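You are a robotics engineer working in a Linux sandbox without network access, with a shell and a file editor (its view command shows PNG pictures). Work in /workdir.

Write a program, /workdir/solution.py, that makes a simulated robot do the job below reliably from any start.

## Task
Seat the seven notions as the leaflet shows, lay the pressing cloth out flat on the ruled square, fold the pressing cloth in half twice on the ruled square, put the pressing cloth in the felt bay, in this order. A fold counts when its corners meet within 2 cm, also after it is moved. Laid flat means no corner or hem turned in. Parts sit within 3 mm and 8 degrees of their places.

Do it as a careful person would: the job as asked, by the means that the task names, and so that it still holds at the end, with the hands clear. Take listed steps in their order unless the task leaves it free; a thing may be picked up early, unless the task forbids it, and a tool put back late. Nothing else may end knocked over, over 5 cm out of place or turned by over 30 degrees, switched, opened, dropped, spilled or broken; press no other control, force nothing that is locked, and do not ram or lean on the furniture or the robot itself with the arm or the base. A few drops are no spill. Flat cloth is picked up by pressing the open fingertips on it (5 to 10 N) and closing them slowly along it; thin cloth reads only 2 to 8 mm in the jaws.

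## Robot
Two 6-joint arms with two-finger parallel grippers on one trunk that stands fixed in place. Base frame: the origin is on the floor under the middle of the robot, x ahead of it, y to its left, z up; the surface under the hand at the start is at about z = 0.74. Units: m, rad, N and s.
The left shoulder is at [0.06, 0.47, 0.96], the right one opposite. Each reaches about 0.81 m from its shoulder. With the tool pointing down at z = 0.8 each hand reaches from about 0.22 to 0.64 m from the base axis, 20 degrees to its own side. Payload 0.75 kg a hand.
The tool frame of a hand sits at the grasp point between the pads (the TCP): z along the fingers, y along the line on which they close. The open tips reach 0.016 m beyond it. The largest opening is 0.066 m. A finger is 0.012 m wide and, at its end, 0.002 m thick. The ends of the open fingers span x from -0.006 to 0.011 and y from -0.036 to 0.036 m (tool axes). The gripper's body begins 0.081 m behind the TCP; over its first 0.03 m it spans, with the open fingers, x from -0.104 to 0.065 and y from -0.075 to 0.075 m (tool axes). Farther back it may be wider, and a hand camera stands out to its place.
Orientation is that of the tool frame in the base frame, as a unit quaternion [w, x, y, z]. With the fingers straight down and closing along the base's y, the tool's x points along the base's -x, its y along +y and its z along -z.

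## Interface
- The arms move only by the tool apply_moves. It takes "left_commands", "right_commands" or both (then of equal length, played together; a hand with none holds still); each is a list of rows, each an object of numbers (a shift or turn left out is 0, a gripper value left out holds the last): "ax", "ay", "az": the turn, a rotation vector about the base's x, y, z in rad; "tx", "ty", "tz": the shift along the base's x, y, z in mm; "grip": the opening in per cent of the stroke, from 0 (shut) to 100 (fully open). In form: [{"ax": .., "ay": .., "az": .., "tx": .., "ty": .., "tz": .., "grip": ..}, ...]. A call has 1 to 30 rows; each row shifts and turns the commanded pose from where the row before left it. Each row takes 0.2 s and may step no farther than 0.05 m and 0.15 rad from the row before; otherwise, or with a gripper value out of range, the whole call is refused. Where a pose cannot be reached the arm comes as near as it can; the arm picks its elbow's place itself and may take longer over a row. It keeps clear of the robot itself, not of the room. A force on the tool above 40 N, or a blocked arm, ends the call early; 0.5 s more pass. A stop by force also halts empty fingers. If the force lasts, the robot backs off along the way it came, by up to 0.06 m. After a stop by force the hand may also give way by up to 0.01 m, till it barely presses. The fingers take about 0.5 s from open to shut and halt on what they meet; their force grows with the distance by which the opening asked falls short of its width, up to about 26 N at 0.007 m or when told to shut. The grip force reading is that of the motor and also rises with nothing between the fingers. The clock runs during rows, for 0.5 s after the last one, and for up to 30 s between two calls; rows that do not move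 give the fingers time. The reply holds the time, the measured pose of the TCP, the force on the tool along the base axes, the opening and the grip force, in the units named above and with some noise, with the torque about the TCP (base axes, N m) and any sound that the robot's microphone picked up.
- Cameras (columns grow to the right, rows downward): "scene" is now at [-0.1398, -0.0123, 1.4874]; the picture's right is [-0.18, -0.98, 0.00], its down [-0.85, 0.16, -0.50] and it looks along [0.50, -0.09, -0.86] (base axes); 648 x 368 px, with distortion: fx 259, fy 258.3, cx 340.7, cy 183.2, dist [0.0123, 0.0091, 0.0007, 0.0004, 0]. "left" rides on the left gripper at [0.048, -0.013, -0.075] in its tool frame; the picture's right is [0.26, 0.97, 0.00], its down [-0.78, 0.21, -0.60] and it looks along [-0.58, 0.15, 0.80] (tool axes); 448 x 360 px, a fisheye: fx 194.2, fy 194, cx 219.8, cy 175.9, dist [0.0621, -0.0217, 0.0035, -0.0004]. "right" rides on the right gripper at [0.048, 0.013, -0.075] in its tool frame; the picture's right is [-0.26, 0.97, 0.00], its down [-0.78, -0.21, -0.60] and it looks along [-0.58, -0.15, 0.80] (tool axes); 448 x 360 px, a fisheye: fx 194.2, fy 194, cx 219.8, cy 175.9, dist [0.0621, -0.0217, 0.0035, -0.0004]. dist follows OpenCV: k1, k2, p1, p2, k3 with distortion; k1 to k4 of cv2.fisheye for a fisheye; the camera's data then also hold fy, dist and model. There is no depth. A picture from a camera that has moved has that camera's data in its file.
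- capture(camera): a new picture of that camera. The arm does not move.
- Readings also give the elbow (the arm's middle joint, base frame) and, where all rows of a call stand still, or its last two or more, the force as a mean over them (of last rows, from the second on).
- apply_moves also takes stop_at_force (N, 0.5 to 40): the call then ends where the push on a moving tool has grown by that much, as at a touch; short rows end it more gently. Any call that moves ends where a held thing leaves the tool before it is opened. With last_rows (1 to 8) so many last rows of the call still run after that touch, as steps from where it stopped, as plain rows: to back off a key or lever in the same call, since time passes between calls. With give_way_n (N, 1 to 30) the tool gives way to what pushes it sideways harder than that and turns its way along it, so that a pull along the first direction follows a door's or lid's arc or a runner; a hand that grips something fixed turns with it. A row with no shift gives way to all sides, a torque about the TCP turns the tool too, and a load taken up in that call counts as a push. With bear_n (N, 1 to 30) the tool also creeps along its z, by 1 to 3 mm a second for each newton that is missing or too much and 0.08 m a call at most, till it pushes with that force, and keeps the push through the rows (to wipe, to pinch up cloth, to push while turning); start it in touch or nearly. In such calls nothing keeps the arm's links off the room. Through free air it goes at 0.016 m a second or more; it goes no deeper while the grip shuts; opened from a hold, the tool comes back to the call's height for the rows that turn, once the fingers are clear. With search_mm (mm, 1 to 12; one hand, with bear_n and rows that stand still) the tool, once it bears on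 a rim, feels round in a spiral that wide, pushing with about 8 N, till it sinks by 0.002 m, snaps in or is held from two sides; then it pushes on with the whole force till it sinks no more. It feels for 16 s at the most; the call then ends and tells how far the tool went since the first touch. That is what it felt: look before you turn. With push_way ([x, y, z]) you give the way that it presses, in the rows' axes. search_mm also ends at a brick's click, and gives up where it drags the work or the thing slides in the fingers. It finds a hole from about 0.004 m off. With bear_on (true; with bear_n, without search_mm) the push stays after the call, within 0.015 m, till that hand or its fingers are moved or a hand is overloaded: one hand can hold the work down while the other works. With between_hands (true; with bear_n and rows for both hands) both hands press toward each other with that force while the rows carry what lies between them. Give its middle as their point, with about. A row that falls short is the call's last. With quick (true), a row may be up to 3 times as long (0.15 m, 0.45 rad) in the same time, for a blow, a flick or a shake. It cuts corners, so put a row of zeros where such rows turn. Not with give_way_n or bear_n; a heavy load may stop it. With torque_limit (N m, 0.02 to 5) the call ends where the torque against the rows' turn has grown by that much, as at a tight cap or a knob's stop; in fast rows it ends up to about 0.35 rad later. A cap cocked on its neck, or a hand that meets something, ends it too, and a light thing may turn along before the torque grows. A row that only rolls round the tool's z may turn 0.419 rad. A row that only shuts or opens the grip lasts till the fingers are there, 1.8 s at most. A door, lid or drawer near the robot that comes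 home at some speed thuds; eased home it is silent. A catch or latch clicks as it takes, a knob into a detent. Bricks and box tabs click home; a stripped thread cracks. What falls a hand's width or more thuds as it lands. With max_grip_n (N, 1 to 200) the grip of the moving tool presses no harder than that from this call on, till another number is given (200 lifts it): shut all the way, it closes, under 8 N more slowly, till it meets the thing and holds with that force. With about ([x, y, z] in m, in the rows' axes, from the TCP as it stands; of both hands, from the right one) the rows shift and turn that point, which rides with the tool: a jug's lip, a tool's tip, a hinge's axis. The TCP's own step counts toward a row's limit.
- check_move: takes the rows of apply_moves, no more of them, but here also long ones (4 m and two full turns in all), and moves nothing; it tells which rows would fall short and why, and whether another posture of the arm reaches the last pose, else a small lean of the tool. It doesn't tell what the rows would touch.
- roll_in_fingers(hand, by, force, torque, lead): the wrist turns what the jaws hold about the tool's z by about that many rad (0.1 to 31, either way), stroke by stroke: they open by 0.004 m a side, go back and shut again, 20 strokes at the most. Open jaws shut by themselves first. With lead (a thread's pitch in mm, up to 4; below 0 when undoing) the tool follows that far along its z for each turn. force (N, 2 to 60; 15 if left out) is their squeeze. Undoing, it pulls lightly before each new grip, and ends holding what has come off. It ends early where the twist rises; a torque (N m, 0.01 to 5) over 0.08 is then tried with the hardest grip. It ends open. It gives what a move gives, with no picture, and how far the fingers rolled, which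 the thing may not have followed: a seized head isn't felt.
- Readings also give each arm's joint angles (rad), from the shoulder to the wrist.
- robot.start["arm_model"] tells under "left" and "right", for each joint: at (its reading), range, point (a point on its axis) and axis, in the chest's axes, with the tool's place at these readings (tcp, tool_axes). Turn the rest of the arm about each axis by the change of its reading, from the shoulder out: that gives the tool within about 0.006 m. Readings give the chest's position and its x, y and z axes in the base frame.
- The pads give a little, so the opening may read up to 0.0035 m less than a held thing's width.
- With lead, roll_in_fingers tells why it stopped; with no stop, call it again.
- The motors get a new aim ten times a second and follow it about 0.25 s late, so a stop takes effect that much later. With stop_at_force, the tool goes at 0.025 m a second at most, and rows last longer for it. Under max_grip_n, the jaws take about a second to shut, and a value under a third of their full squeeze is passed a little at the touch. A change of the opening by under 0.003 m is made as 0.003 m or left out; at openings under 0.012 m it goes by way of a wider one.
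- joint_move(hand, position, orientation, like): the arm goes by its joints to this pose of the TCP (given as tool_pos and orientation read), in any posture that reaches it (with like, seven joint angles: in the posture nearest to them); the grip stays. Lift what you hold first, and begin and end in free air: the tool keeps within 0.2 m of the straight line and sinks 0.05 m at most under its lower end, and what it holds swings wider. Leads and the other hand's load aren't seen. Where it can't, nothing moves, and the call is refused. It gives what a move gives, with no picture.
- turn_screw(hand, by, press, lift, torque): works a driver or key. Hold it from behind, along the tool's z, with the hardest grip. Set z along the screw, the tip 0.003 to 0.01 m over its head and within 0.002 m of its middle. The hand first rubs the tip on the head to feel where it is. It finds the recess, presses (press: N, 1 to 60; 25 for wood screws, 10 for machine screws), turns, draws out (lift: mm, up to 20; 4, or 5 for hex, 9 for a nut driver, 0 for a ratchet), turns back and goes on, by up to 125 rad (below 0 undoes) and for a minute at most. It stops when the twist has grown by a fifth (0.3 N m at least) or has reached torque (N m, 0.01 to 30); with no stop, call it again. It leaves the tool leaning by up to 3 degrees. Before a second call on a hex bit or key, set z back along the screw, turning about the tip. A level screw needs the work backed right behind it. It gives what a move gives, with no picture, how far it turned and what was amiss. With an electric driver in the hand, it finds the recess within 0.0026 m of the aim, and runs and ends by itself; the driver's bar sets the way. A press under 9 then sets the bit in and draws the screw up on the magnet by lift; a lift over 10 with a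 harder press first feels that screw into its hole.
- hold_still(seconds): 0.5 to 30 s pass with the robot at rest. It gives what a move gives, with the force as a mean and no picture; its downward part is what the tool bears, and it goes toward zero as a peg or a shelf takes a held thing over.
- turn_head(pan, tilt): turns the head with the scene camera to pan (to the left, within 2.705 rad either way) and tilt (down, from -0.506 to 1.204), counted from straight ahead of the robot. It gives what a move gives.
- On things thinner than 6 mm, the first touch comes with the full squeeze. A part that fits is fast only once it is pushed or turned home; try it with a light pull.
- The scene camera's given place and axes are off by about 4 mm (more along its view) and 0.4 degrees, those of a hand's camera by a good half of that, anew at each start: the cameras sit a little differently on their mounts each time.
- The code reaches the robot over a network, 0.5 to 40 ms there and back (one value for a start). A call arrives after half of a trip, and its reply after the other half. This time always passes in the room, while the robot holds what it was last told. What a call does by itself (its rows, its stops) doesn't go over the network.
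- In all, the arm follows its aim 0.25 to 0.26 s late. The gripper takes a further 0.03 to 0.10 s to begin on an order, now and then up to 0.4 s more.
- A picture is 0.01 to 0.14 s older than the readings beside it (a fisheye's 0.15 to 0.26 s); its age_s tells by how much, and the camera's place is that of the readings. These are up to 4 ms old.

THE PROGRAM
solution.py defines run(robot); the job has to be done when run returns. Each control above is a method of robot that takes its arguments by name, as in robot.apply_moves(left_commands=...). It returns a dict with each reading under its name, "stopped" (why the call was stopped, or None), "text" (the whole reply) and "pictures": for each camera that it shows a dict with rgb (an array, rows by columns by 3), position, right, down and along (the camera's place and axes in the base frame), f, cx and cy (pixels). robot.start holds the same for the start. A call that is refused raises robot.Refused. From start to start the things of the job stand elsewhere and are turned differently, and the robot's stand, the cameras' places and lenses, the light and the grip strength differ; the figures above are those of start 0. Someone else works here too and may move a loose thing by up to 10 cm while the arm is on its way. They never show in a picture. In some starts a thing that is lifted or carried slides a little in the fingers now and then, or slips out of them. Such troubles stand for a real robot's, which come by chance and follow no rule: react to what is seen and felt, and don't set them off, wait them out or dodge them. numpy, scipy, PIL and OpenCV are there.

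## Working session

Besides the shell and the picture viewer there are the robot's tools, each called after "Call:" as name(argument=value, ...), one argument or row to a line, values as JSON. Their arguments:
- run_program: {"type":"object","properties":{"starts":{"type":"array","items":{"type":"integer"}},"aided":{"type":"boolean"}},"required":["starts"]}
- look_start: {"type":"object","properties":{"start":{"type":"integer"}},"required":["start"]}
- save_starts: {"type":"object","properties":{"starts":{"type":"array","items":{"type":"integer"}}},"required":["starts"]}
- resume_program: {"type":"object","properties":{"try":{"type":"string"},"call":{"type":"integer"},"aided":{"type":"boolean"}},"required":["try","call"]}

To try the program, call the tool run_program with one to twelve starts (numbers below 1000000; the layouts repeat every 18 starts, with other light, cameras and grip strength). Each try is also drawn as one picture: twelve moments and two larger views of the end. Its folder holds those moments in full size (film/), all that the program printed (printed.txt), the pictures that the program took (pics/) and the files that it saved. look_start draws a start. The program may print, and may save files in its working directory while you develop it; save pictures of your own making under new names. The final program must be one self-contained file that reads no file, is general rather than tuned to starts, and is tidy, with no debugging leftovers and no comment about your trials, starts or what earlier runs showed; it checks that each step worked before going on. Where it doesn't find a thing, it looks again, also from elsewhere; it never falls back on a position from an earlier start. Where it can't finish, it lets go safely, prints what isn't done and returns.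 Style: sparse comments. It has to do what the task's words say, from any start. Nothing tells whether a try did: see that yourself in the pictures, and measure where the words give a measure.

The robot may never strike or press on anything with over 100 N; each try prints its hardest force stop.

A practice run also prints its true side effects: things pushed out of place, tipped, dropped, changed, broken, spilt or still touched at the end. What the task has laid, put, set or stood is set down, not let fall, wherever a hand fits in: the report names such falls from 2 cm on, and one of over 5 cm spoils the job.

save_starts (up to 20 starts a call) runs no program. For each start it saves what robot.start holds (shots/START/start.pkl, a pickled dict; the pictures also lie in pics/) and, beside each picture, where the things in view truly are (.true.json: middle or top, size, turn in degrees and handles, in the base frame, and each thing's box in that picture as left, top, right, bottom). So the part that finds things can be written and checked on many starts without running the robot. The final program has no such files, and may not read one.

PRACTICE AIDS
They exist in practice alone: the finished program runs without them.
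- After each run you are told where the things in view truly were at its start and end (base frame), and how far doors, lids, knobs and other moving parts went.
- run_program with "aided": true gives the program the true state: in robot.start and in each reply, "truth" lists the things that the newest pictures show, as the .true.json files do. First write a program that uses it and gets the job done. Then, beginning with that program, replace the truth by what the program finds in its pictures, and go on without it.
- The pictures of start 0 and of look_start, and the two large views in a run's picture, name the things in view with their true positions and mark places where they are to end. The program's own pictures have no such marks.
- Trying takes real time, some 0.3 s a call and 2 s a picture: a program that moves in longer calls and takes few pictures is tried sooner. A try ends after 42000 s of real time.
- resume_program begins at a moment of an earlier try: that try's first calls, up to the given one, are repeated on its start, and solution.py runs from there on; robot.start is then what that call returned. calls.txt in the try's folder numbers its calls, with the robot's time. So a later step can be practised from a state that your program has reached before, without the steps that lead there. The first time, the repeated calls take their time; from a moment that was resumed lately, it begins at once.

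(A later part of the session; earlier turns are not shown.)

```bash
cd /workdir && python3 - <<'E'
import re
s=open('src/b_robot.py').read()
s=s.replace('''PLAY = np.array([5.0, 10.0, 9.0, 1.0, 2.0, 2.0]) * 1e-3
''','''PLAY = np.array([5.0, 10.0, 9.0, 1.0, 2.0, 2.0]) * 1e-3
STIFFNESS = np.array([60.0, 220.0, 250.0, 25.0, 25.0, 10.0])
''')
s=s.replace('''        self.slack = np.zeros(6)
''','''        self.slack, self.strain = np.zeros(6), np.zeros(6)
''')
s=s.replace('''    def rows(self, poses):
        """Rows through these poses, with each joint's friction taken up ahead of its motion."""
        rows, q, slack = [], self.q, self.slack
        last = self.nominal(q + slack)[0]
        for pose in poses:
            ahead = self.solve(pose, q)
            slack = np.clip(slack + np.clip(8 * (ahead - q), -1.2 * PLAY, 1.2 * PLAY), -PLAY, PLAY)
            q, command = ahead, self.nominal(ahead + slack)[0]
''','''    def rows(self, poses, loads):
        """Rows through these poses that press down with these loads and take up the joints' friction."""
        rows, q, slack = [], self.q, self.slack
        last = self.nominal(q + slack + self.strain)[0]
        for pose, load in zip(poses, loads):
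            ahead = self.solve(pose, q)
            slack = np.clip(slack + np.clip(8 * (ahead - q), -1.2 * PLAY, 1.2 * PLAY), -PLAY, PLAY)
            self.strain = -load * self.nominal(ahead)[1][2] / STIFFNESS
            q, command = ahead, self.nominal(ahead + slack + self.strain)[0]
''')
s=s.replace('''    def play(self, paths, grips=None, **options):''','''    def play(self, paths, grips=None, loads=0.0, **options):''')
s=s.replace('''arm.rows(poses[first:first + 30])''','''arm.rows(poses[first:first + 30], np.broadcast_to(loads, count)[first:])''')
s=s.replace('''                arm.slack = np.clip(aim - arm.q, -PLAY, PLAY) * done
''','''                arm.slack, arm.strain = np.clip(aim - arm.q, -PLAY, PLAY) * done, arm.strain * done
''')
open('src/b_robot.py','w').write(s)
E
cat >> common.py <<'E'
def pinch2(rig,arm,p,yaw=None,width=0.03,force=7,rows=6,lift=0.025,pics=False):
    p=at_height(p,TABLE)
    g=arm.over(at_height(p,TABLE+TIP),yaw)
    g=g.shifted(p-g([0,0,TIP]))
    rig.go(arm,g.shifted(UP*0.04),width=width,within=0.02)
    rig.go(arm,g.shifted(UP*0.008),step=0.015,within=0.0015)
    out=[]
    def tell(tag):
        out.append(f'{tag} {1e3*(arm.pose([0,0,TIP])-p).round(4)} F {arm.force}')
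    tell('pre')
    rig.play({arm:[g.shifted(UP*z) for z in (0.005,0.002,0,0,0,0)]},loads=np.array([0,0,0,0.5,1,1])*force); tell('press')
    if pics: keep('press',rig.look(arm))
    rig.grip({arm:0.0},rows=rows); tell('shut')
    rig.go(arm,g.shifted(UP*lift),step=0.01,within=0.01)
    print(arm.name,'w',width,'F',force,'rows',rows,'->',arm.width,'|',' '.join(out)); keep('lift',rig.look(arm))
    return g
E
cat > e9.py <<'E'
def body(robot):
    rig,L,R=resume(robot)
    for arm,w,F,rows,d in ((R,0.03,7,6,0.018),(R,0.02,7,6,0.014),(R,0.03,4,6,0.018),(R,0.04,7,8,0.018),(L,0.03,7,6,0.018),(L,0.04,7,8,0.014),(L,0.02,7,6,0.014),(L,0.03,10,3,0.018)):
        t=robot.truth['pressing cloth']; c=np.array(t['own_corners'][0])+OFF; print(c)
        other=L if arm is R else R
        if other.pose.p[2]<0.95: rig.park(other)
        g=pinch2(rig,arm,c+heading(np.radians(-130))*d,width=w,force=F,rows=rows,pics=True)
        rig.go(arm,g.shifted(UP*0.004),step=0.01,within=0.003); release(rig,[arm])
        rig.go(arm,g.shifted(UP*0.06),width=0.05,within=0.02); keep('after',rig.look(arm))
E
./x.sh e9.py 010; tail -3 runs/010*/calls.txt | cut -c1-200
```

```text
113 193.7 s hold_still
114 193.7 s capture
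115 197.7 s apply_moves
```

Call:
resume_program(
  try="010_start0",
  call=115,
  aided=true,
)

```text
start 0: the program ran to its end; ended at 402 s after 145 calls; force stops 0; side effects: none; picture: runs/015_start0/film.png
truly, at the start (base frame, m): blue cotton reel middle [0.363, 0.155, 0.764], turned 179.0 degrees; red cotton reel middle [0.37, 0.352, 0.764], turned -89.0 degrees; black cotton reel middle [0.392, 0.268, 0.764], turned 78.0 degrees; tailors thimble middle [0.297, 0.219, 0.755], turned 163.0 degrees; round tape measure middle [0.281, 0.357, 0.755], turned 74.0 degrees; little pincushion middle [0.293, 0.271, 0.763], turned -150.0 degrees; chalk pen middle [0.311, 0.174, 0.776], turned 47.0 degrees; pressing cloth middle [0.52, 0.341, 0.756], its own corners [[0.473, 0.446, 0.741], [0.46, 0.3, 0.74], [0.578, 0.287, 0.741], [0.589, 0.436, 0.741]], 30% lying open; ruled square top [0.4, -0.08, 0.74], turned -90.0 degrees; felt bay top [0.475, -0.415, 0.748], turned -90.0 degrees; pink notions tray middle [0.323, 0.255, 0.746], turned -89.0 degrees; patched orange t-shirt middle [0.756, 0.321, 0.778], its own corners (two of the hem, then the upper outer ends) [[0.786, 0.298, 0.745], [0.728, 0.309, 0.745], [0.661, 0.288, 0.745], [0.806, 0.364, 0.745]], the middle of its top edge [0.721, 0.325, 0.804], 17% lying open; mending basket middle [0.745, 0.315, 0.767], turned -90.0 degrees
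truly, at the end (base frame, m): blue cotton reel middle [0.363, 0.155, 0.764], turned 179.0 degrees; red cotton reel middle [0.37, 0.352, 0.764], turned -89.0 degrees; black cotton reel middle [0.392, 0.268, 0.764], turned 78.0 degrees; tailors thimble middle [0.297, 0.219, 0.755], turned 163.0 degrees; round tape measure middle [0.281, 0.357, 0.755], turned 74.0 degrees; little pincushion middle [0.293, 0.271, 0.763], turned -150.0 degrees; chalk pen middle [0.311, 0.174, 0.776], turned 47.0 degrees; pressing cloth middle [0.368, -0.059, 0.743], its own corners [[0.474, 0.103, 0.743], [0.478, -0.158, 0.741], [0.299, -0.197, 0.742], [0.309, 0.064, 0.743]], 76% lying open; ruled square top [0.4, -0.08, 0.74], turned -90.0 degrees; felt bay top [0.475, -0.415, 0.748], turned -90.0 degrees; pink notions tray middle [0.323, 0.255, 0.746], turned -89.0 degrees; leaflet middle [0.691, -0.06, 0.873], turned -84.0 degrees; wooden fitting tray middle [0.41, -0.415, 0.758], turned -90.0 degrees; mending basket middle [0.745, 0.315, 0.767], turned -90.0 degrees; patched orange t-shirt middle [0.756, 0.321, 0.778], its own corners (two of the hem, then the upper outer ends) [[0.786, 0.298, 0.745], [0.728, 0.309, 0.745], [0.661, 0.288, 0.745], [0.806, 0.364, 0.745]], the middle of its top edge [0.721, 0.325, 0.804], 17% lying open
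[0.4637 0.0725 0.741 ]
right w 0.03 F 7 rows 6 -> 0.0017 | pre [ 0.3 -0.4  9.2] F [-6.6 -6.6 -0.6] press [ 0.4 -0.2  3.7] F [-3.6 -4.3  9.5] shut [ 0.2 -0.7  3.7] F [-6.4 -8.9 10.3]
[0.4617 0.0775 0.746 ]
right w 0.02 F 7 rows 6 -> 0.0017 | pre [-0.5  0.6  9.2] F [-6.8 -8.7  3.3] press [0.7 1.2 4.3] F [-6.4 -7.5 12.6] shut [1.2 0.8 4.2] F [ 0.   1.3 12. ]
[0.4727 0.0695 0.744 ]
right w 0.03 F 4 rows 6 -> 0.0017 | pre [-1.4 -0.2  7.7] F [ 1.   0.2 -1.1] press [-0.4  2.1  4.1] F [ -9.4 -10.7  10.4] shut [-2.5  3.8  4.1] F [-6.7 -7.4  9.1]
[0.4627 0.0825 0.745 ]
right w 0.04 F 7 rows 8 -> 0.0017 | pre [-0.9 -0.7  8.4] F [ -9.3 -11.8   4.2] press [1.4 1.8 3.4] F [-1.8 -2.2 11. ] shut [-4.4  5.5  3. ] F [-3.2 -1.8 11.5]
[0.4567 0.0855 0.746 ]
   [call 86 stop] stopped in row 5 (left hand): the held thing left the tool; the commanded pose is now the measured one []
left w 0.03 F 7 rows 6 -> 0.0 | pre [-0.9  0.   8.2] F [-8.7  9.1  0.1] press [ 2.  -2.8  0.9] F [ 3.5 -4.7  9.7] shut [ 1.4 -1.7  1. ] F [ 7.1 -8.  12.1]
[0.4627 0.0835 0.742 ]
left w 0.04 F 7 rows 8 -> 0.0017 | pre [-0.7 -0.2  8.3] F [ 9.6 -8.5 -5.5] press [-2.1  0.8  1. ] F [-7.7  7.5  8.2] shut [-5.3 -2.5  1. ] F [-5.4  3.7  9. ]
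[0.4657 0.0855 0.758 ]
   [call 122 stop] stopped in row 6 (left hand): the held thing left the tool; the commanded pose is now the measured one []
left w 0.02 F 7 rows 6 -> 0.0 | pre [0.4 0.9 7.8] F [-0.7  2.   2.7] press [-1.2  0.5  1. ] F [-3.6  3.5 14.6] shut [-1.5  0.2  1.1] F [-1.9  3.4 13.9]
[0.4667 0.0975 0.743 ]
   [call 138 stop] stopped in row 4 (left hand): the held thing left the tool; the commanded pose is now the measured one []
left w 0.03 F 10 rows 3 -> 0.0 | pre [-0.2 -0.3  7.7] F [-12.7  12.3   3.1] press [ 0.6 -0.8  0.8] F [-6.   3.9 14.8] shut [1.8 0.3 0.9] F [ 1.7 -1.6 15.8]
```

```bash
cd /workdir && python3 - <<'E'
from dev import *
V=views('015')[1:]
ims=[label(big(upright(v)[110:330,90:370],1.2),f'{v.call} {v.tag}') for v in V]
show('a',montage(ims,6,1.0))
E
```

```text
(no output)
```

View /workdir/view/a.png

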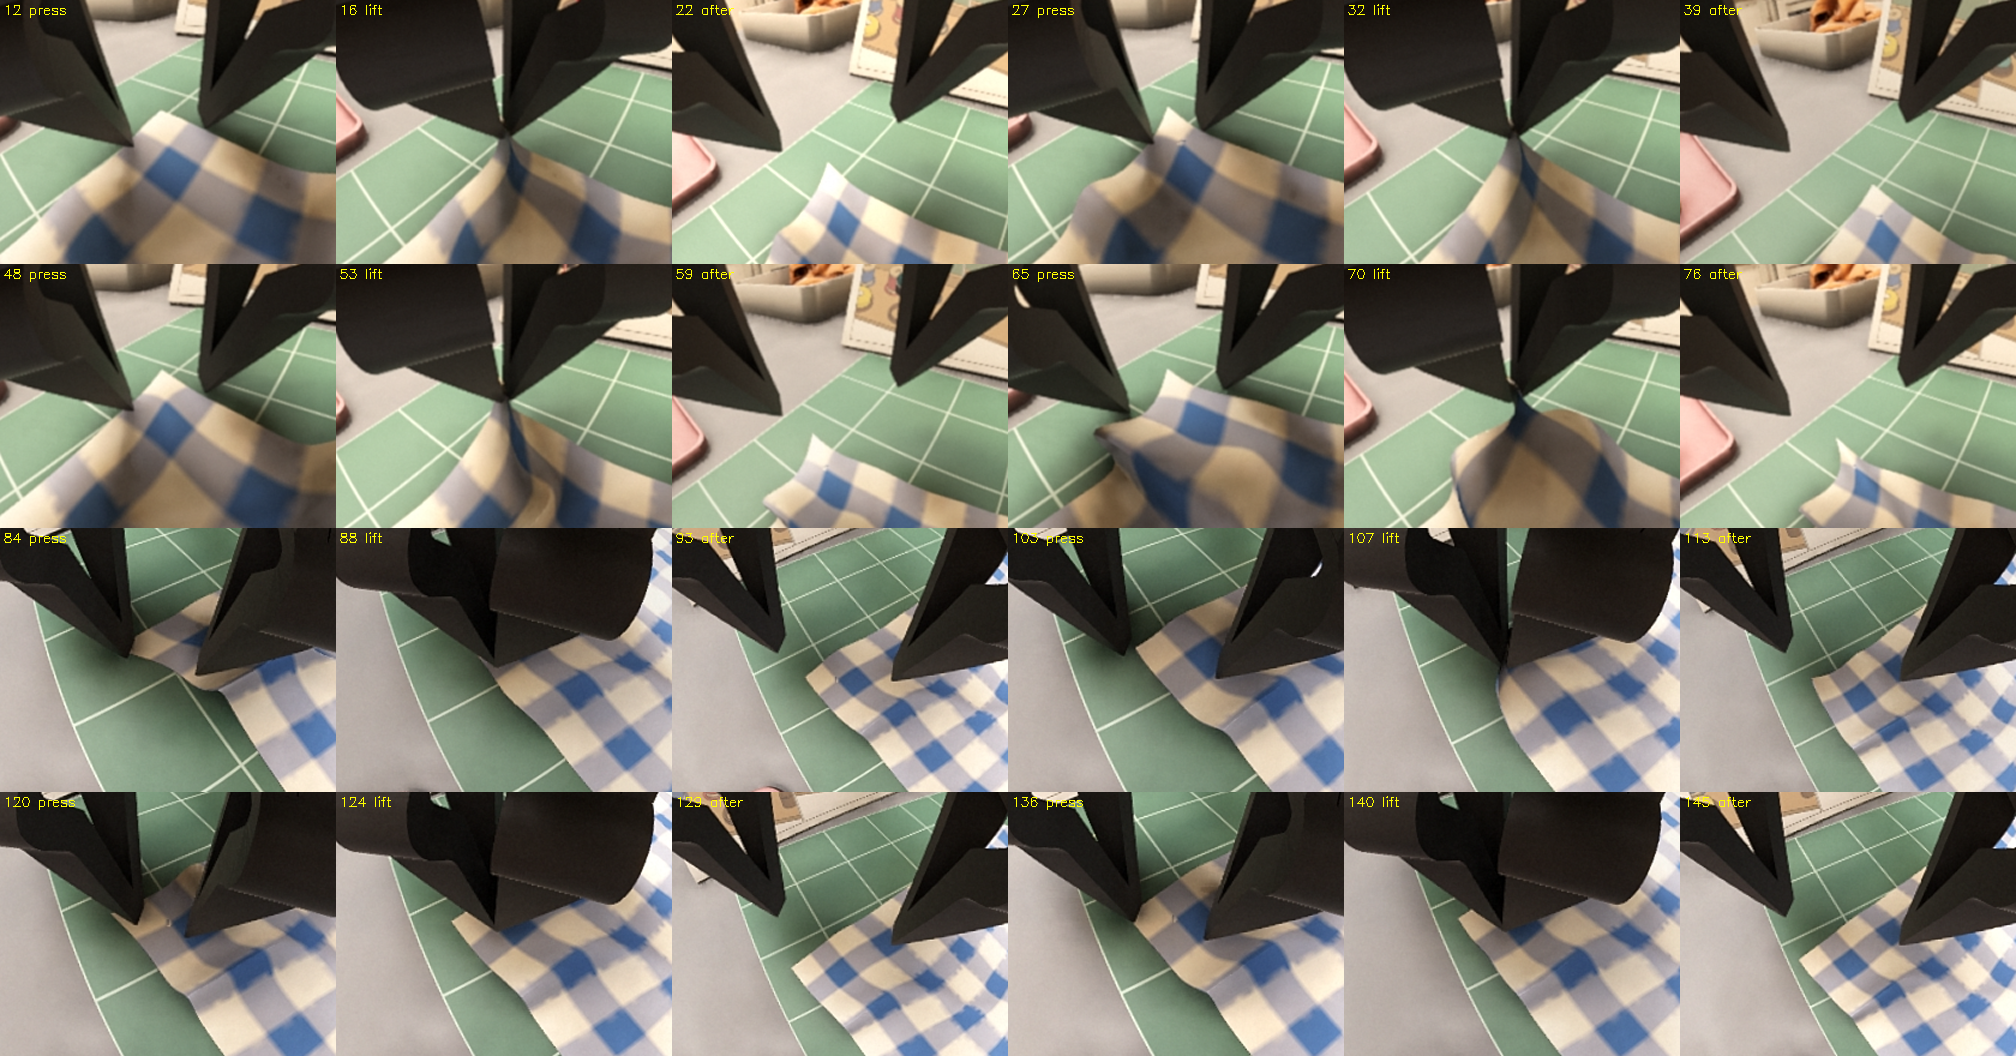

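```bash
cd /workdir && python3 - <<'E'
from dev import *
ims=[]
for s in range(0,18,3):
    v=View(shot(s)['pictures']['scene']); t=truth(s); c=t['pressing cloth']['centre']
    for v in (View(shot(s)['pictures']['scene']),View(shot(s)['pictures']['left'])):
        T=topview(v,(c[0]-0.16,c[0]+0.16),(c[1]-0.2,c[1]+0.16),0.0015)
        ims.append(T)
        L=np.log(blur(T,1.0)+8)
        f=(L[...,2]-L[...,0]); g=L[...,1]-(L[...,0]+L[...,2])/2
        ims.append(np.dstack([128+f*700]*3)); ims.append(np.dstack([128+g*1500]*3))
show('a',montage([np.clip(i,0,255).astype(np.uint8) for i in ims],6,1.2))
E
```

```text
(no output)
```

View /workdir/view/a.png

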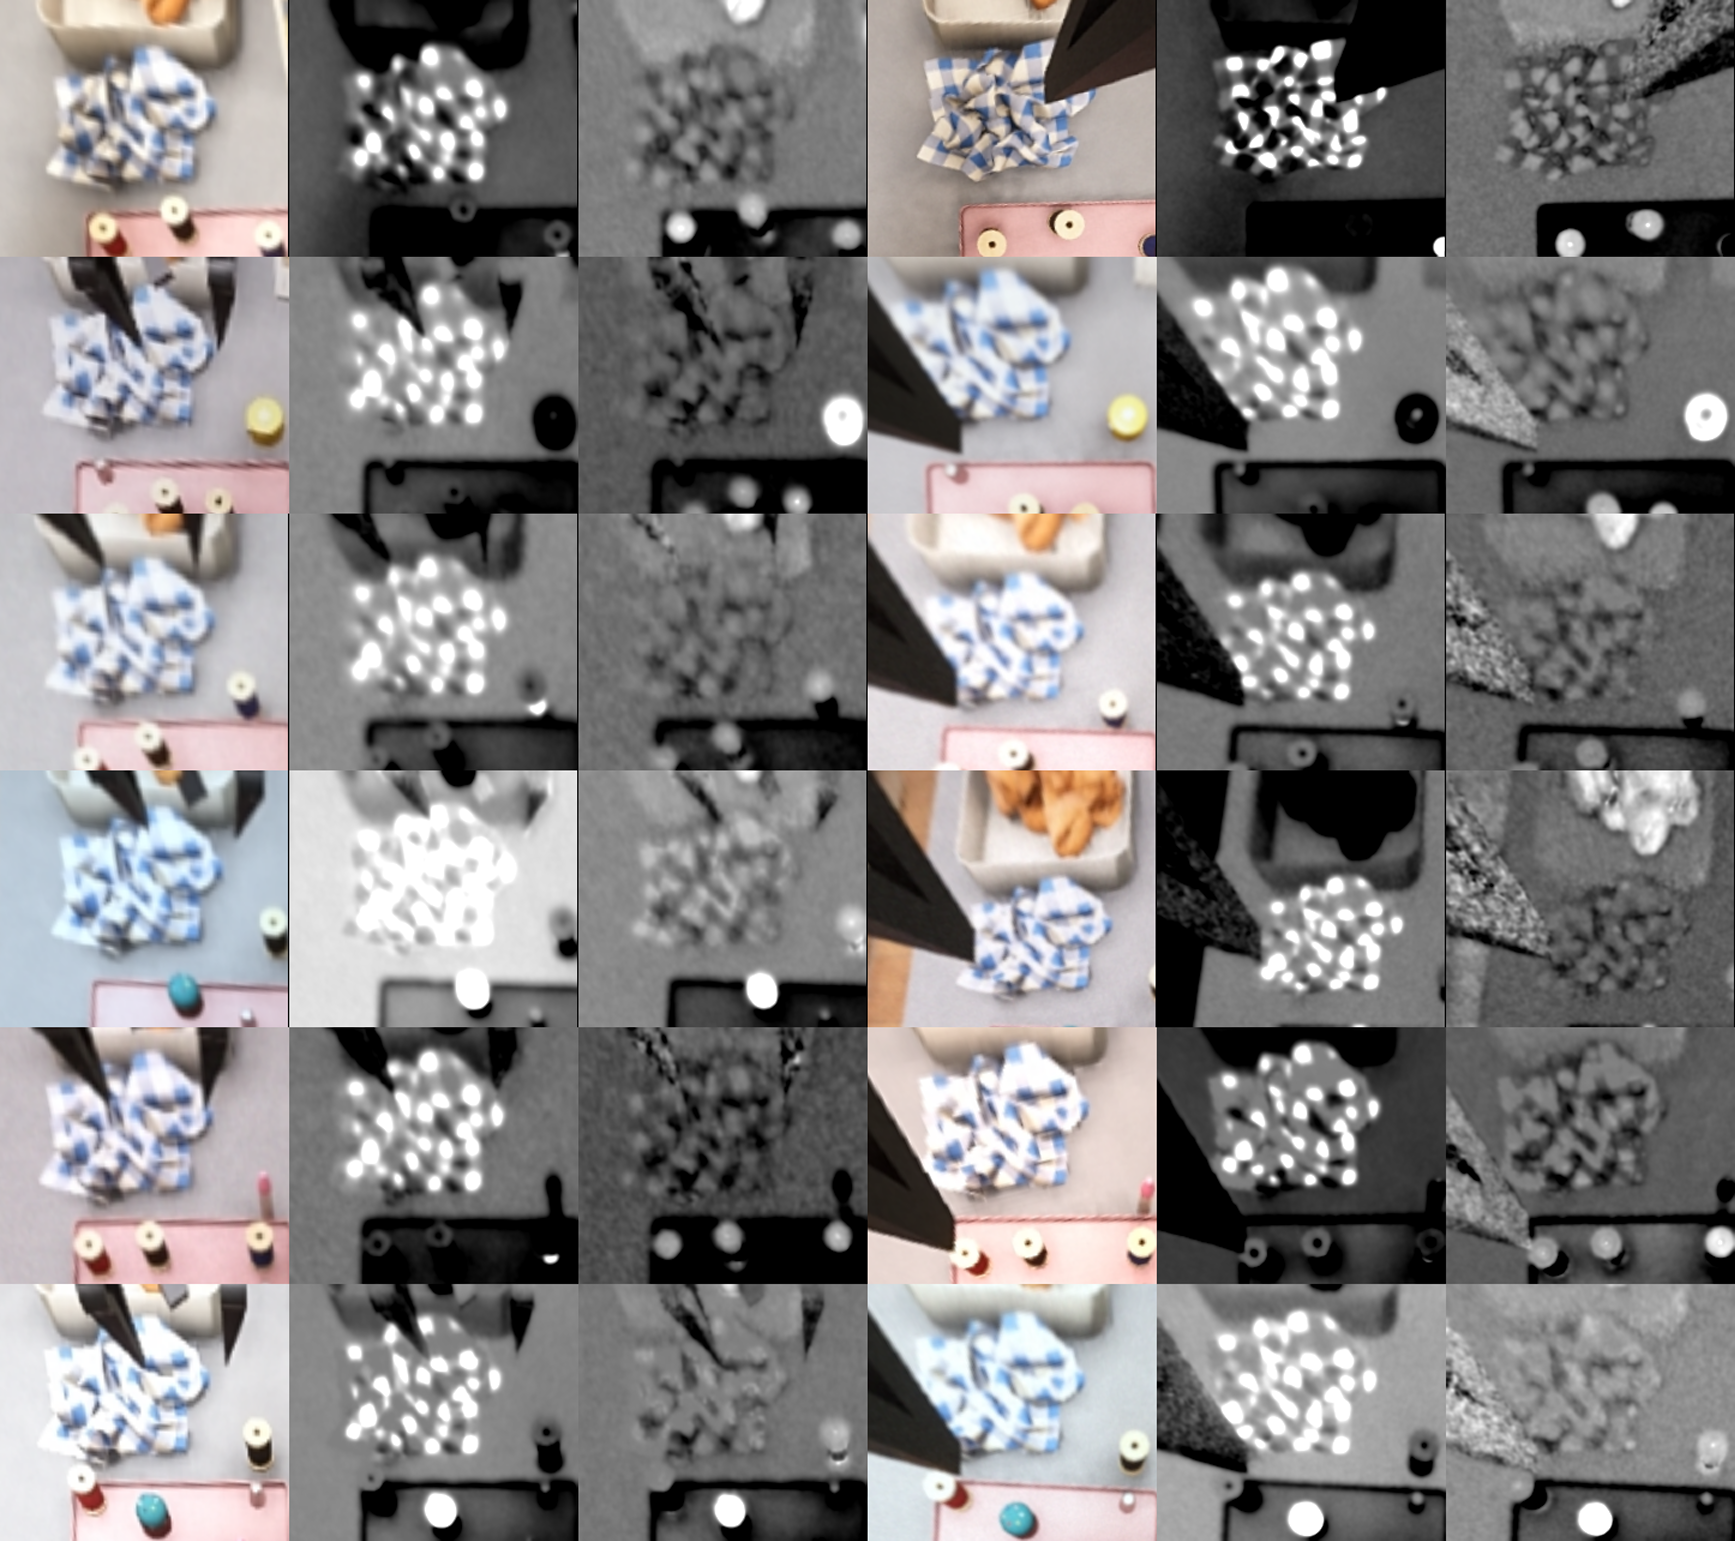

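```bash
cd /workdir && python3 - <<'E'
from dev import *
for s in range(18):
    v=View(shot(s)['pictures']['scene']); t=truth(s); m=np.array(t['ruled square']['top'])
    def col(xs,ys):
        T=Plan((m[0]+xs[0],m[0]+xs[1]),(m[1]+ys[0],m[1]+ys[1]),0.003).draw(v).reshape(-1,3); T=T[T.mean(1)>80]
        return np.median(T,0)
    a=col((-0.16,0.0),(-0.15,0.15)); b=col((-0.15,0.1),(0.52,0.56)); c=col((-0.12,-0.04),(0.27,0.42))
    print(s,a.round(),(a/a[1]).round(2),b.round(),(b/b[1]).round(2),'table/mat',(b/a).round(2),'pink/mat',(c/a).round(2))
for r in ('004_start0','004_start5'):
    for v in views(r)[::4]:
        if not v.fisheye: continue
        g,_=ruled_lines(v.rgb); a=np.median(v.rgb[g>0],0); print(r,v.tag,a,(a/a[1]).round(2))
E
```

```text
0 [165. 196. 168.] [0.84 1.   0.86] [186. 177. 168.] [1.05 1.   0.95] table/mat [1.13 0.91 1.  ] pink/mat [1.51 1.07 1.22]
1 [160. 195. 172.] [0.82 1.   0.88] [211. 208. 207.] [1.01 1.   1.  ] table/mat [1.32 1.07 1.2 ] pink/mat [1.51 1.01 1.13]
2 [154. 181. 161.] [0.85 1.   0.89] [202. 195. 193.] [1.04 1.   0.99] table/mat [1.31 1.08 1.2 ] pink/mat [1.5  1.09 1.2 ]
3 [151. 180. 167.] [0.84 1.   0.93] [193. 188. 194.] [1.03 1.   1.03] table/mat [1.28 1.04 1.16] pink/mat [1.34 0.9  1.01]
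4 [142. 181. 160.] [0.79 1.   0.88] [197. 201. 203.] [0.98 1.   1.01] table/mat [1.39 1.11 1.27] pink/mat [1.53 0.99 1.13]
5 [166. 195. 172.] [0.85 1.   0.88] [206. 197. 196.] [1.05 1.   0.99] table/mat [1.24 1.01 1.14] pink/mat [1.52 1.08 1.19]
6 [151. 185. 169.] [0.82 1.   0.91] [204. 203. 208.] [1.   1.   1.02] table/mat [1.35 1.1  1.23] pink/mat [1.54 1.09 1.21]
7 [140. 167. 145.] [0.84 1.   0.87] [178. 168. 166.] [1.06 1.   0.99] table/mat [1.27 1.   1.14] pink/mat [1.74 1.2  1.38]
8 [157. 186. 166.] [0.84 1.   0.89] [228. 221. 224.] [1.03 1.   1.01] table/mat [1.45 1.18 1.35] pink/mat [1.57 1.09 1.24]
9 [135. 182. 173.] [0.74 1.   0.95] [188. 204. 218.] [0.92 1.   1.07] table/mat [1.39 1.12 1.26] pink/mat [1.65 1.16 1.28]
10 [177. 204. 180.] [0.87 1.   0.88] [195. 182. 174.] [1.07 1.   0.96] table/mat [1.1  0.89 0.97] pink/mat [1.44 1.17 1.32]
11 [145. 183. 168.] [0.79 1.   0.92] [185. 187. 194.] [0.99 1.   1.03] table/mat [1.28 1.02 1.15] pink/mat [1.41 0.91 1.02]
12 [149. 179. 161.] [0.83 1.   0.9 ] [200. 192. 197.] [1.04 1.   1.03] table/mat [1.34 1.07 1.23] pink/mat [1.59 1.08 1.23]
13 [148. 165. 138.] [0.9  1.   0.84] [199. 180. 173.] [1.1  1.   0.96] table/mat [1.34 1.09 1.25] pink/mat [1.52 1.05 1.2 ]
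14 [177. 213. 199.] [0.83 1.   0.93] [226. 223. 231.] [1.01 1.   1.03] table/mat [1.28 1.05 1.16] pink/mat [1.35 0.91 1.01]
15 [180. 217. 199.] [0.83 1.   0.92] [234. 234. 237.] [1.   1.   1.01] table/mat [1.3  1.08 1.19] pink/mat [1.41 1.05 1.16]
16 [160. 198. 189.] [0.81 1.   0.96] [197. 203. 211.] [0.97 1.   1.04] table/mat [1.23 1.02 1.12] pink/mat [1.34 0.97 1.06]
17 [158. 190. 174.] [0.83 1.   0.92] [198. 195. 200.] [1.02 1.   1.02] table/mat [1.26 1.03 1.15] pink/mat [1.37 0.91 1.01]Traceback (most recent call last):
  File "<stdin>", line 10, in <module>
  File "/workdir/dev.py", line 23, in views
    L,S=pickle.load(open(glob.glob(f'/workdir/runs/{run}*/log.pkl')[0],'rb')); out=[]
    ^^^
ValueError: too many values to unpack (expected 2)
```

```bash
cd /workdir && python3 - <<'E'
s=open('src/a_geometry.py').read()
s=s.replace('''    def __init__(self, picture):
        self.rgb = np.asarray(picture["rgb"])[..., :3].astype(np.float32)
''','''    def __init__(self, picture, gains=1.0):
        self.rgb = (np.asarray(picture["rgb"])[..., :3] * gains).astype(np.float32)
''')
s=s.replace("from scipy import ndimage\n","from scipy import ndimage, optimize\n")
open('src/a_geometry.py','w').write(s)
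s=open('src/b_robot.py').read()
s=s.replace('''["pictures"][arm.name])''','''["pictures"][arm.name], self.gains[arm.name])''')
s=s.replace('''["pictures"]["scene"])''','''["pictures"]["scene"], self.gains["scene"])''')
s=s.replace('''        self.mat = None
''','''        self.gains = {camera: np.ones(3) for camera in ("scene", "left", "right")}
        self.mat = None
''')
open('src/b_robot.py','w').write(s)
s=open('src/c_mat.py').read()
s=s.replace('''MAT = np.array([0.36, 0.38])
''','''MAT = np.array([0.36, 0.38])
MAT_COLOUR = np.array([0.81, 1.0, 0.89])
''')
s=s.replace('''def calibrate_scene(rig):''','''def white_balance(view, mat):
    cells = (np.array(list(itertools.product(range(-4, 4), repeat=2))) + 0.5) / 8
    uv = view.project(mat(np.c_[cells * MAT, np.zeros(len(cells))]))
    colour = np.median(sample(view.rgb, uv)[sample(view.green, uv) > 0.9], 0)
    return MAT_COLOUR * colour[1] / colour


def calibrate_scene(rig):''')
s=s.replace('''            rig.scene_fix = fit.view.pose * view.pose.inverse()
''','''            rig.scene_fix = fit.view.pose * view.pose.inverse()
            rig.gains["scene"] = white_balance(fit.view, rig.mat)
''')
s=s.replace('''                arm.learn(fit.x, fit.info)
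        if known == 3''','''                arm.learn(fit.x, fit.info)
                rig.gains[arm.name] = white_balance(fit.view, rig.mat)
        if known == 3''')
open('src/c_mat.py','w').write(s)
s=open('devhook.py').read()
s=s.replace("arms=[(a.errors","gains={k:v.tolist() for k,v in rig.gains.items()},arms=[(a.errors")
s=s.replace("rig.scene_fix=Pose(*s['fix'])","rig.scene_fix=Pose(*s['fix']); rig.gains.update({k:np.array(v) for k,v in s.get('gains',{}).items()})")
s=s.replace("cv2.imencode('.png',v.rgb.astype(np.uint8))","cv2.imencode('.png',np.clip(v.rgb*0.85,0,255).round().astype(np.uint8))")
s=s.replace("d=dict(tag=tag,","d=dict(tag=tag,scale=0.85,mat=None if RIG is None or RIG.mat is None else (RIG.mat.p,RIG.mat.R),")
s=s.replace("LOG=[]\n","LOG=[]; RIG=None\n_init=Rig.__init__\ndef _spy_init(s,r):\n    global RIG\n    _init(s,r); RIG=s\nRig.__init__=_spy_init\n")
open('devhook.py','w').write(s)
s=open('dev.py').read()
s=s.replace(".astype(np.float32); v.pose",".astype(np.float32)/d.get('scale',1); v.pose")
s=s.replace("        out.append(v)","        v.mat=Pose(*d['mat']) if d.get('mat') else Pose(*S[max(S)]['mat']) if S else None\n        out.append(v)")
open('dev.py','w').write(s)
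E
cat > src/d_cloth_sight.py <<'E'
CLOTH = 0.3
CHECK = CLOTH / 8
BAND = 0.0165


def tints(rgb):
    """How green and how blue each pixel is, whatever its brightness."""
    r, g, b = np.moveaxis(rgb, -1, 0)
    level = (r + g + b) / 3 + 10
    return (g - (r + b) / 2) / level, (b - r) / level


def soft_step(x, width):
    return 0.5 + 0.5 * np.tanh(x / width)


def stripes(u, width):
    """1 on the gingham's blue bands; u runs from a hem that begins with a white one."""
    return soft_step(BAND / 2 - np.abs(wrap(u + BAND / 2, CHECK)), width)


class Corner:
    """A corner of the cloth; blue tells for each of its two hems whether it begins with a blue band."""

    def __init__(self, p, hems, blue, misfit):
        self.p, self.hems, self.blue, self.misfit = p, hems, blue, misfit
        self.inward = unit(unit(hems).sum(0))

    def next_to(self, other):
        return (sum(self.blue) + sum(other.blue)) % 2 == 1


class ClothMap:
    """The cloth on the ruled square, seen from above."""

    def __init__(self, view, mat, cell=0.0015):
        self.view, self.mat = view, mat
        self.plan = plan = Plan(mat.p[0] + np.array([-0.24, 0.24]), mat.p[1] + np.array([-0.25, 0.25]), cell, TABLE + 0.001)
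        rgb = plan.draw(view, blur(view.rgb, 0.5))
        green, blue = tints(rgb)
        level = rgb.mean(-1)
        self.on_mat = (np.abs(mat.local(plan.points)[..., :2]) < MAT / 2 - 0.003).all(-1)
        bare = self.on_mat & (green > 0.11) & (level > 50)
        bright, tint = (np.median(level[bare]), np.median(green[bare])) if bare.sum() > 100 else (150, 0.16)
        self.seen = cv2.erode((level > 0.42 * bright).astype(np.uint8), disc(2)) > 0
        unruled = cv2.morphologyEx(np.where(self.seen, green, 0).astype(np.float32), cv2.MORPH_CLOSE, disc(2))
        self.cover = np.clip(1 - unruled / tint, 0, 1)
        self.blue = np.clip(blue * (1 - 2 * np.clip(unruled / tint - 0.5, 0, 0.5)), -0.1, 1).astype(np.float32)
        checks = (self.blue > 0.25) & self.seen & (self.cover > 0.5)
        beyond = cv2.dilate(checks.astype(np.uint8), disc(int(0.02 / cell))) > 0
        mask = np.where(self.on_mat, self.cover > 0.5, beyond) & self.seen
        count, parts = cv2.connectedComponents(cv2.morphologyEx(mask.astype(np.uint8), cv2.MORPH_OPEN, disc(2)))
        votes = np.bincount(parts[checks & self.on_mat], minlength=count) * (np.arange(count) > 0)
        self.mask = ndimage.binary_fill_holes((votes > 0.15 * votes.max())[parts])
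        self.area = self.mask.sum() * cell ** 2
        self.layers = np.dstack([self.cover, self.blue, self.seen, self.seen & self.on_mat]).astype(np.float32)

    def corners(self):
        found = []
        reach = int(0.02 / self.plan.cell)
        for outline in cv2.findContours(self.mask.astype(np.uint8), cv2.RETR_EXTERNAL, cv2.CHAIN_APPROX_NONE)[0]:
            points = self.plan.point(outline[:, 0])
            a, b = unit(np.roll(points, reach, 0) - points), unit(np.roll(points, -reach, 0) - points)
            sharp = ndimage.gaussian_filter1d((a * b).sum(1), 2, mode="wrap")
            inside = sample(self.mask.astype(np.float32), self.plan.index(points + 0.008 * unit(a + b))) > 0.5
            for i in np.flatnonzero((sharp == ndimage.maximum_filter1d(sharp, reach, mode="wrap")) & (sharp > -0.55) & inside):
                found.append(self.match(points[i], unit(a[i] + b[i])))
        return sorted((c for c in found if c.misfit < 1), key=lambda c: c.misfit)

    def match(self, p, inward):
        """Fits the gingham's corner patterns to the outline's point p and keeps the best."""
        u, v = np.meshgrid(*[np.arange(-0.009, 0.056, 0.003)] * 2)
        weight = np.exp(-(np.maximum(u, 0) ** 2 + np.maximum(v, 0) ** 2) / (2 * 0.035 ** 2))
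        soft = np.clip(1.0 * length(p - self.view.pose.p) / self.view.focal[0], 0.002, 0.004)
        wedge = soft_step(u, soft) * soft_step(v, soft)
        inner = weight * soft_step(u - 0.002, 0.001) * soft_step(v - 0.002, 0.001)
        angles = bearing(inward) + np.array([np.pi / 4, -np.pi / 4])

        def frame(x):
            return p - 0.002 * inward + np.r_[x[:2] * 0.005, 0], heading(angles + 0.15 * x[2:4]) * (1 + 0.07 * x[4:, None])

        def misses(x, pattern):
            origin, hems = frame(x)
            cover, blue, seen, known = np.moveaxis(sample(self.layers, self.plan.index(
                origin + u[..., None] * hems[0] + v[..., None] * hems[1])), -1, 0)
            w = inner * seen + 1e-6
            blue, pattern = (z - np.average(z, weights=w) for z in (blue, pattern))
            blue, pattern = (z / np.sqrt((w * z * z).sum() + 1e-4) for z in (blue, pattern))
            outline = np.where(known > 0.5, cover - wedge, 0.25) * np.sqrt(weight / weight.sum()) * 5
            return np.r_[outline.ravel(), (1.3 * np.sqrt(w) * (blue - pattern)).ravel(), 0.1 * x]

        best = None
        for blue in itertools.product((0, 1), repeat=2):
            a, b = (stripes(z - BAND * k, soft) for z, k in zip((u, v), blue))
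            x, cost = descend(lambda x: misses(x, a * b + 0.2 * (a + b)), np.zeros(6))
            if best is None or cost < best.misfit:
                best = Corner(*frame(x), blue, cost)
        return best
E
cat >> src/a_geometry.py <<'E'


def descend(misses, x, step=0.1, rounds=8):
    """Damped least squares over unknowns of about unit size."""
    miss, damping = misses(x), 0.01
    for _ in range(rounds):
        slope = np.stack([(misses(x + step * e) - miss) / step for e in np.eye(len(x))], 1)
        for _ in range(4):
            trial = x - np.linalg.solve(slope.T @ slope + damping * np.eye(len(x)), slope.T @ miss)
            after = misses(trial)
            if after @ after < miss @ miss:
                x, miss, damping = trial, after, damping / 3
                break
            damping *= 6
        else:
            break
    return x, miss @ miss
E
cat > t_cloth.py <<'E'
from dev import *
import time
def draw(v,mat=None,wb=False,S=1.3):
    mat=mat or v.mat
    if wb:
        v.green,_=ruled_lines(v.rgb)
        try: v.rgb=(v.rgb*white_balance(v,mat)).astype(np.float32)
        except Exception as e: print(e)
    t0=time.time(); M=ClothMap(v,mat); C=M.corners(); dt=time.time()-t0
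    im=big(M.plan.draw(v)[::-1,::-1],S); H,W=M.mask.shape
    def px(p): return tuple(int(z) for z in ((np.array([W,H])-0.5-M.plan.index(p))*S))
    for c in cv2.findContours(big(M.mask[::-1,::-1]*255,S)//128,cv2.RETR_EXTERNAL,cv2.CHAIN_APPROX_NONE)[0]: cv2.drawContours(im,[c],-1,(255,0,255),1)
    t=v.truth.get('pressing cloth')
    if t and 'ruled square' in v.truth:
        off=mat.p-v.truth['ruled square']['top']
        for c in t['own_corners']: cv2.circle(im,px(np.array(c)+off),3,(255,120,0),-1)
    for c in C:
        for h in c.hems: cv2.line(im,px(c.p),px(c.p+0.04*h),(255,0,0),1)
        cv2.putText(im,f'{c.blue[0]}{c.blue[1]} {c.misfit:.2f}',px(c.p-0.015*c.inward+[0,0.03,0]),0,0.45,(0,0,0),1)
    return label(im,f'{v.call} {v.tag} {M.area/0.09:.2f} {dt:.1f}s')
if __name__=='__main__':
    ims=[]
    for r in sys.argv[1].split(','):
        for v in views(r):
            if any(v.tag.startswith(t) for t in sys.argv[2].split(',')): ims.append(draw(v,wb=not hasattr(v,'scale')))
    if len(sys.argv)>3: ims=eval('ims['+sys.argv[3]+']')
    show('a',montage(ims,4,1.0))
E
python3 t_cloth.py 009,010,013 top,scene,c0,c1 1:
```

```text
(no output)
```

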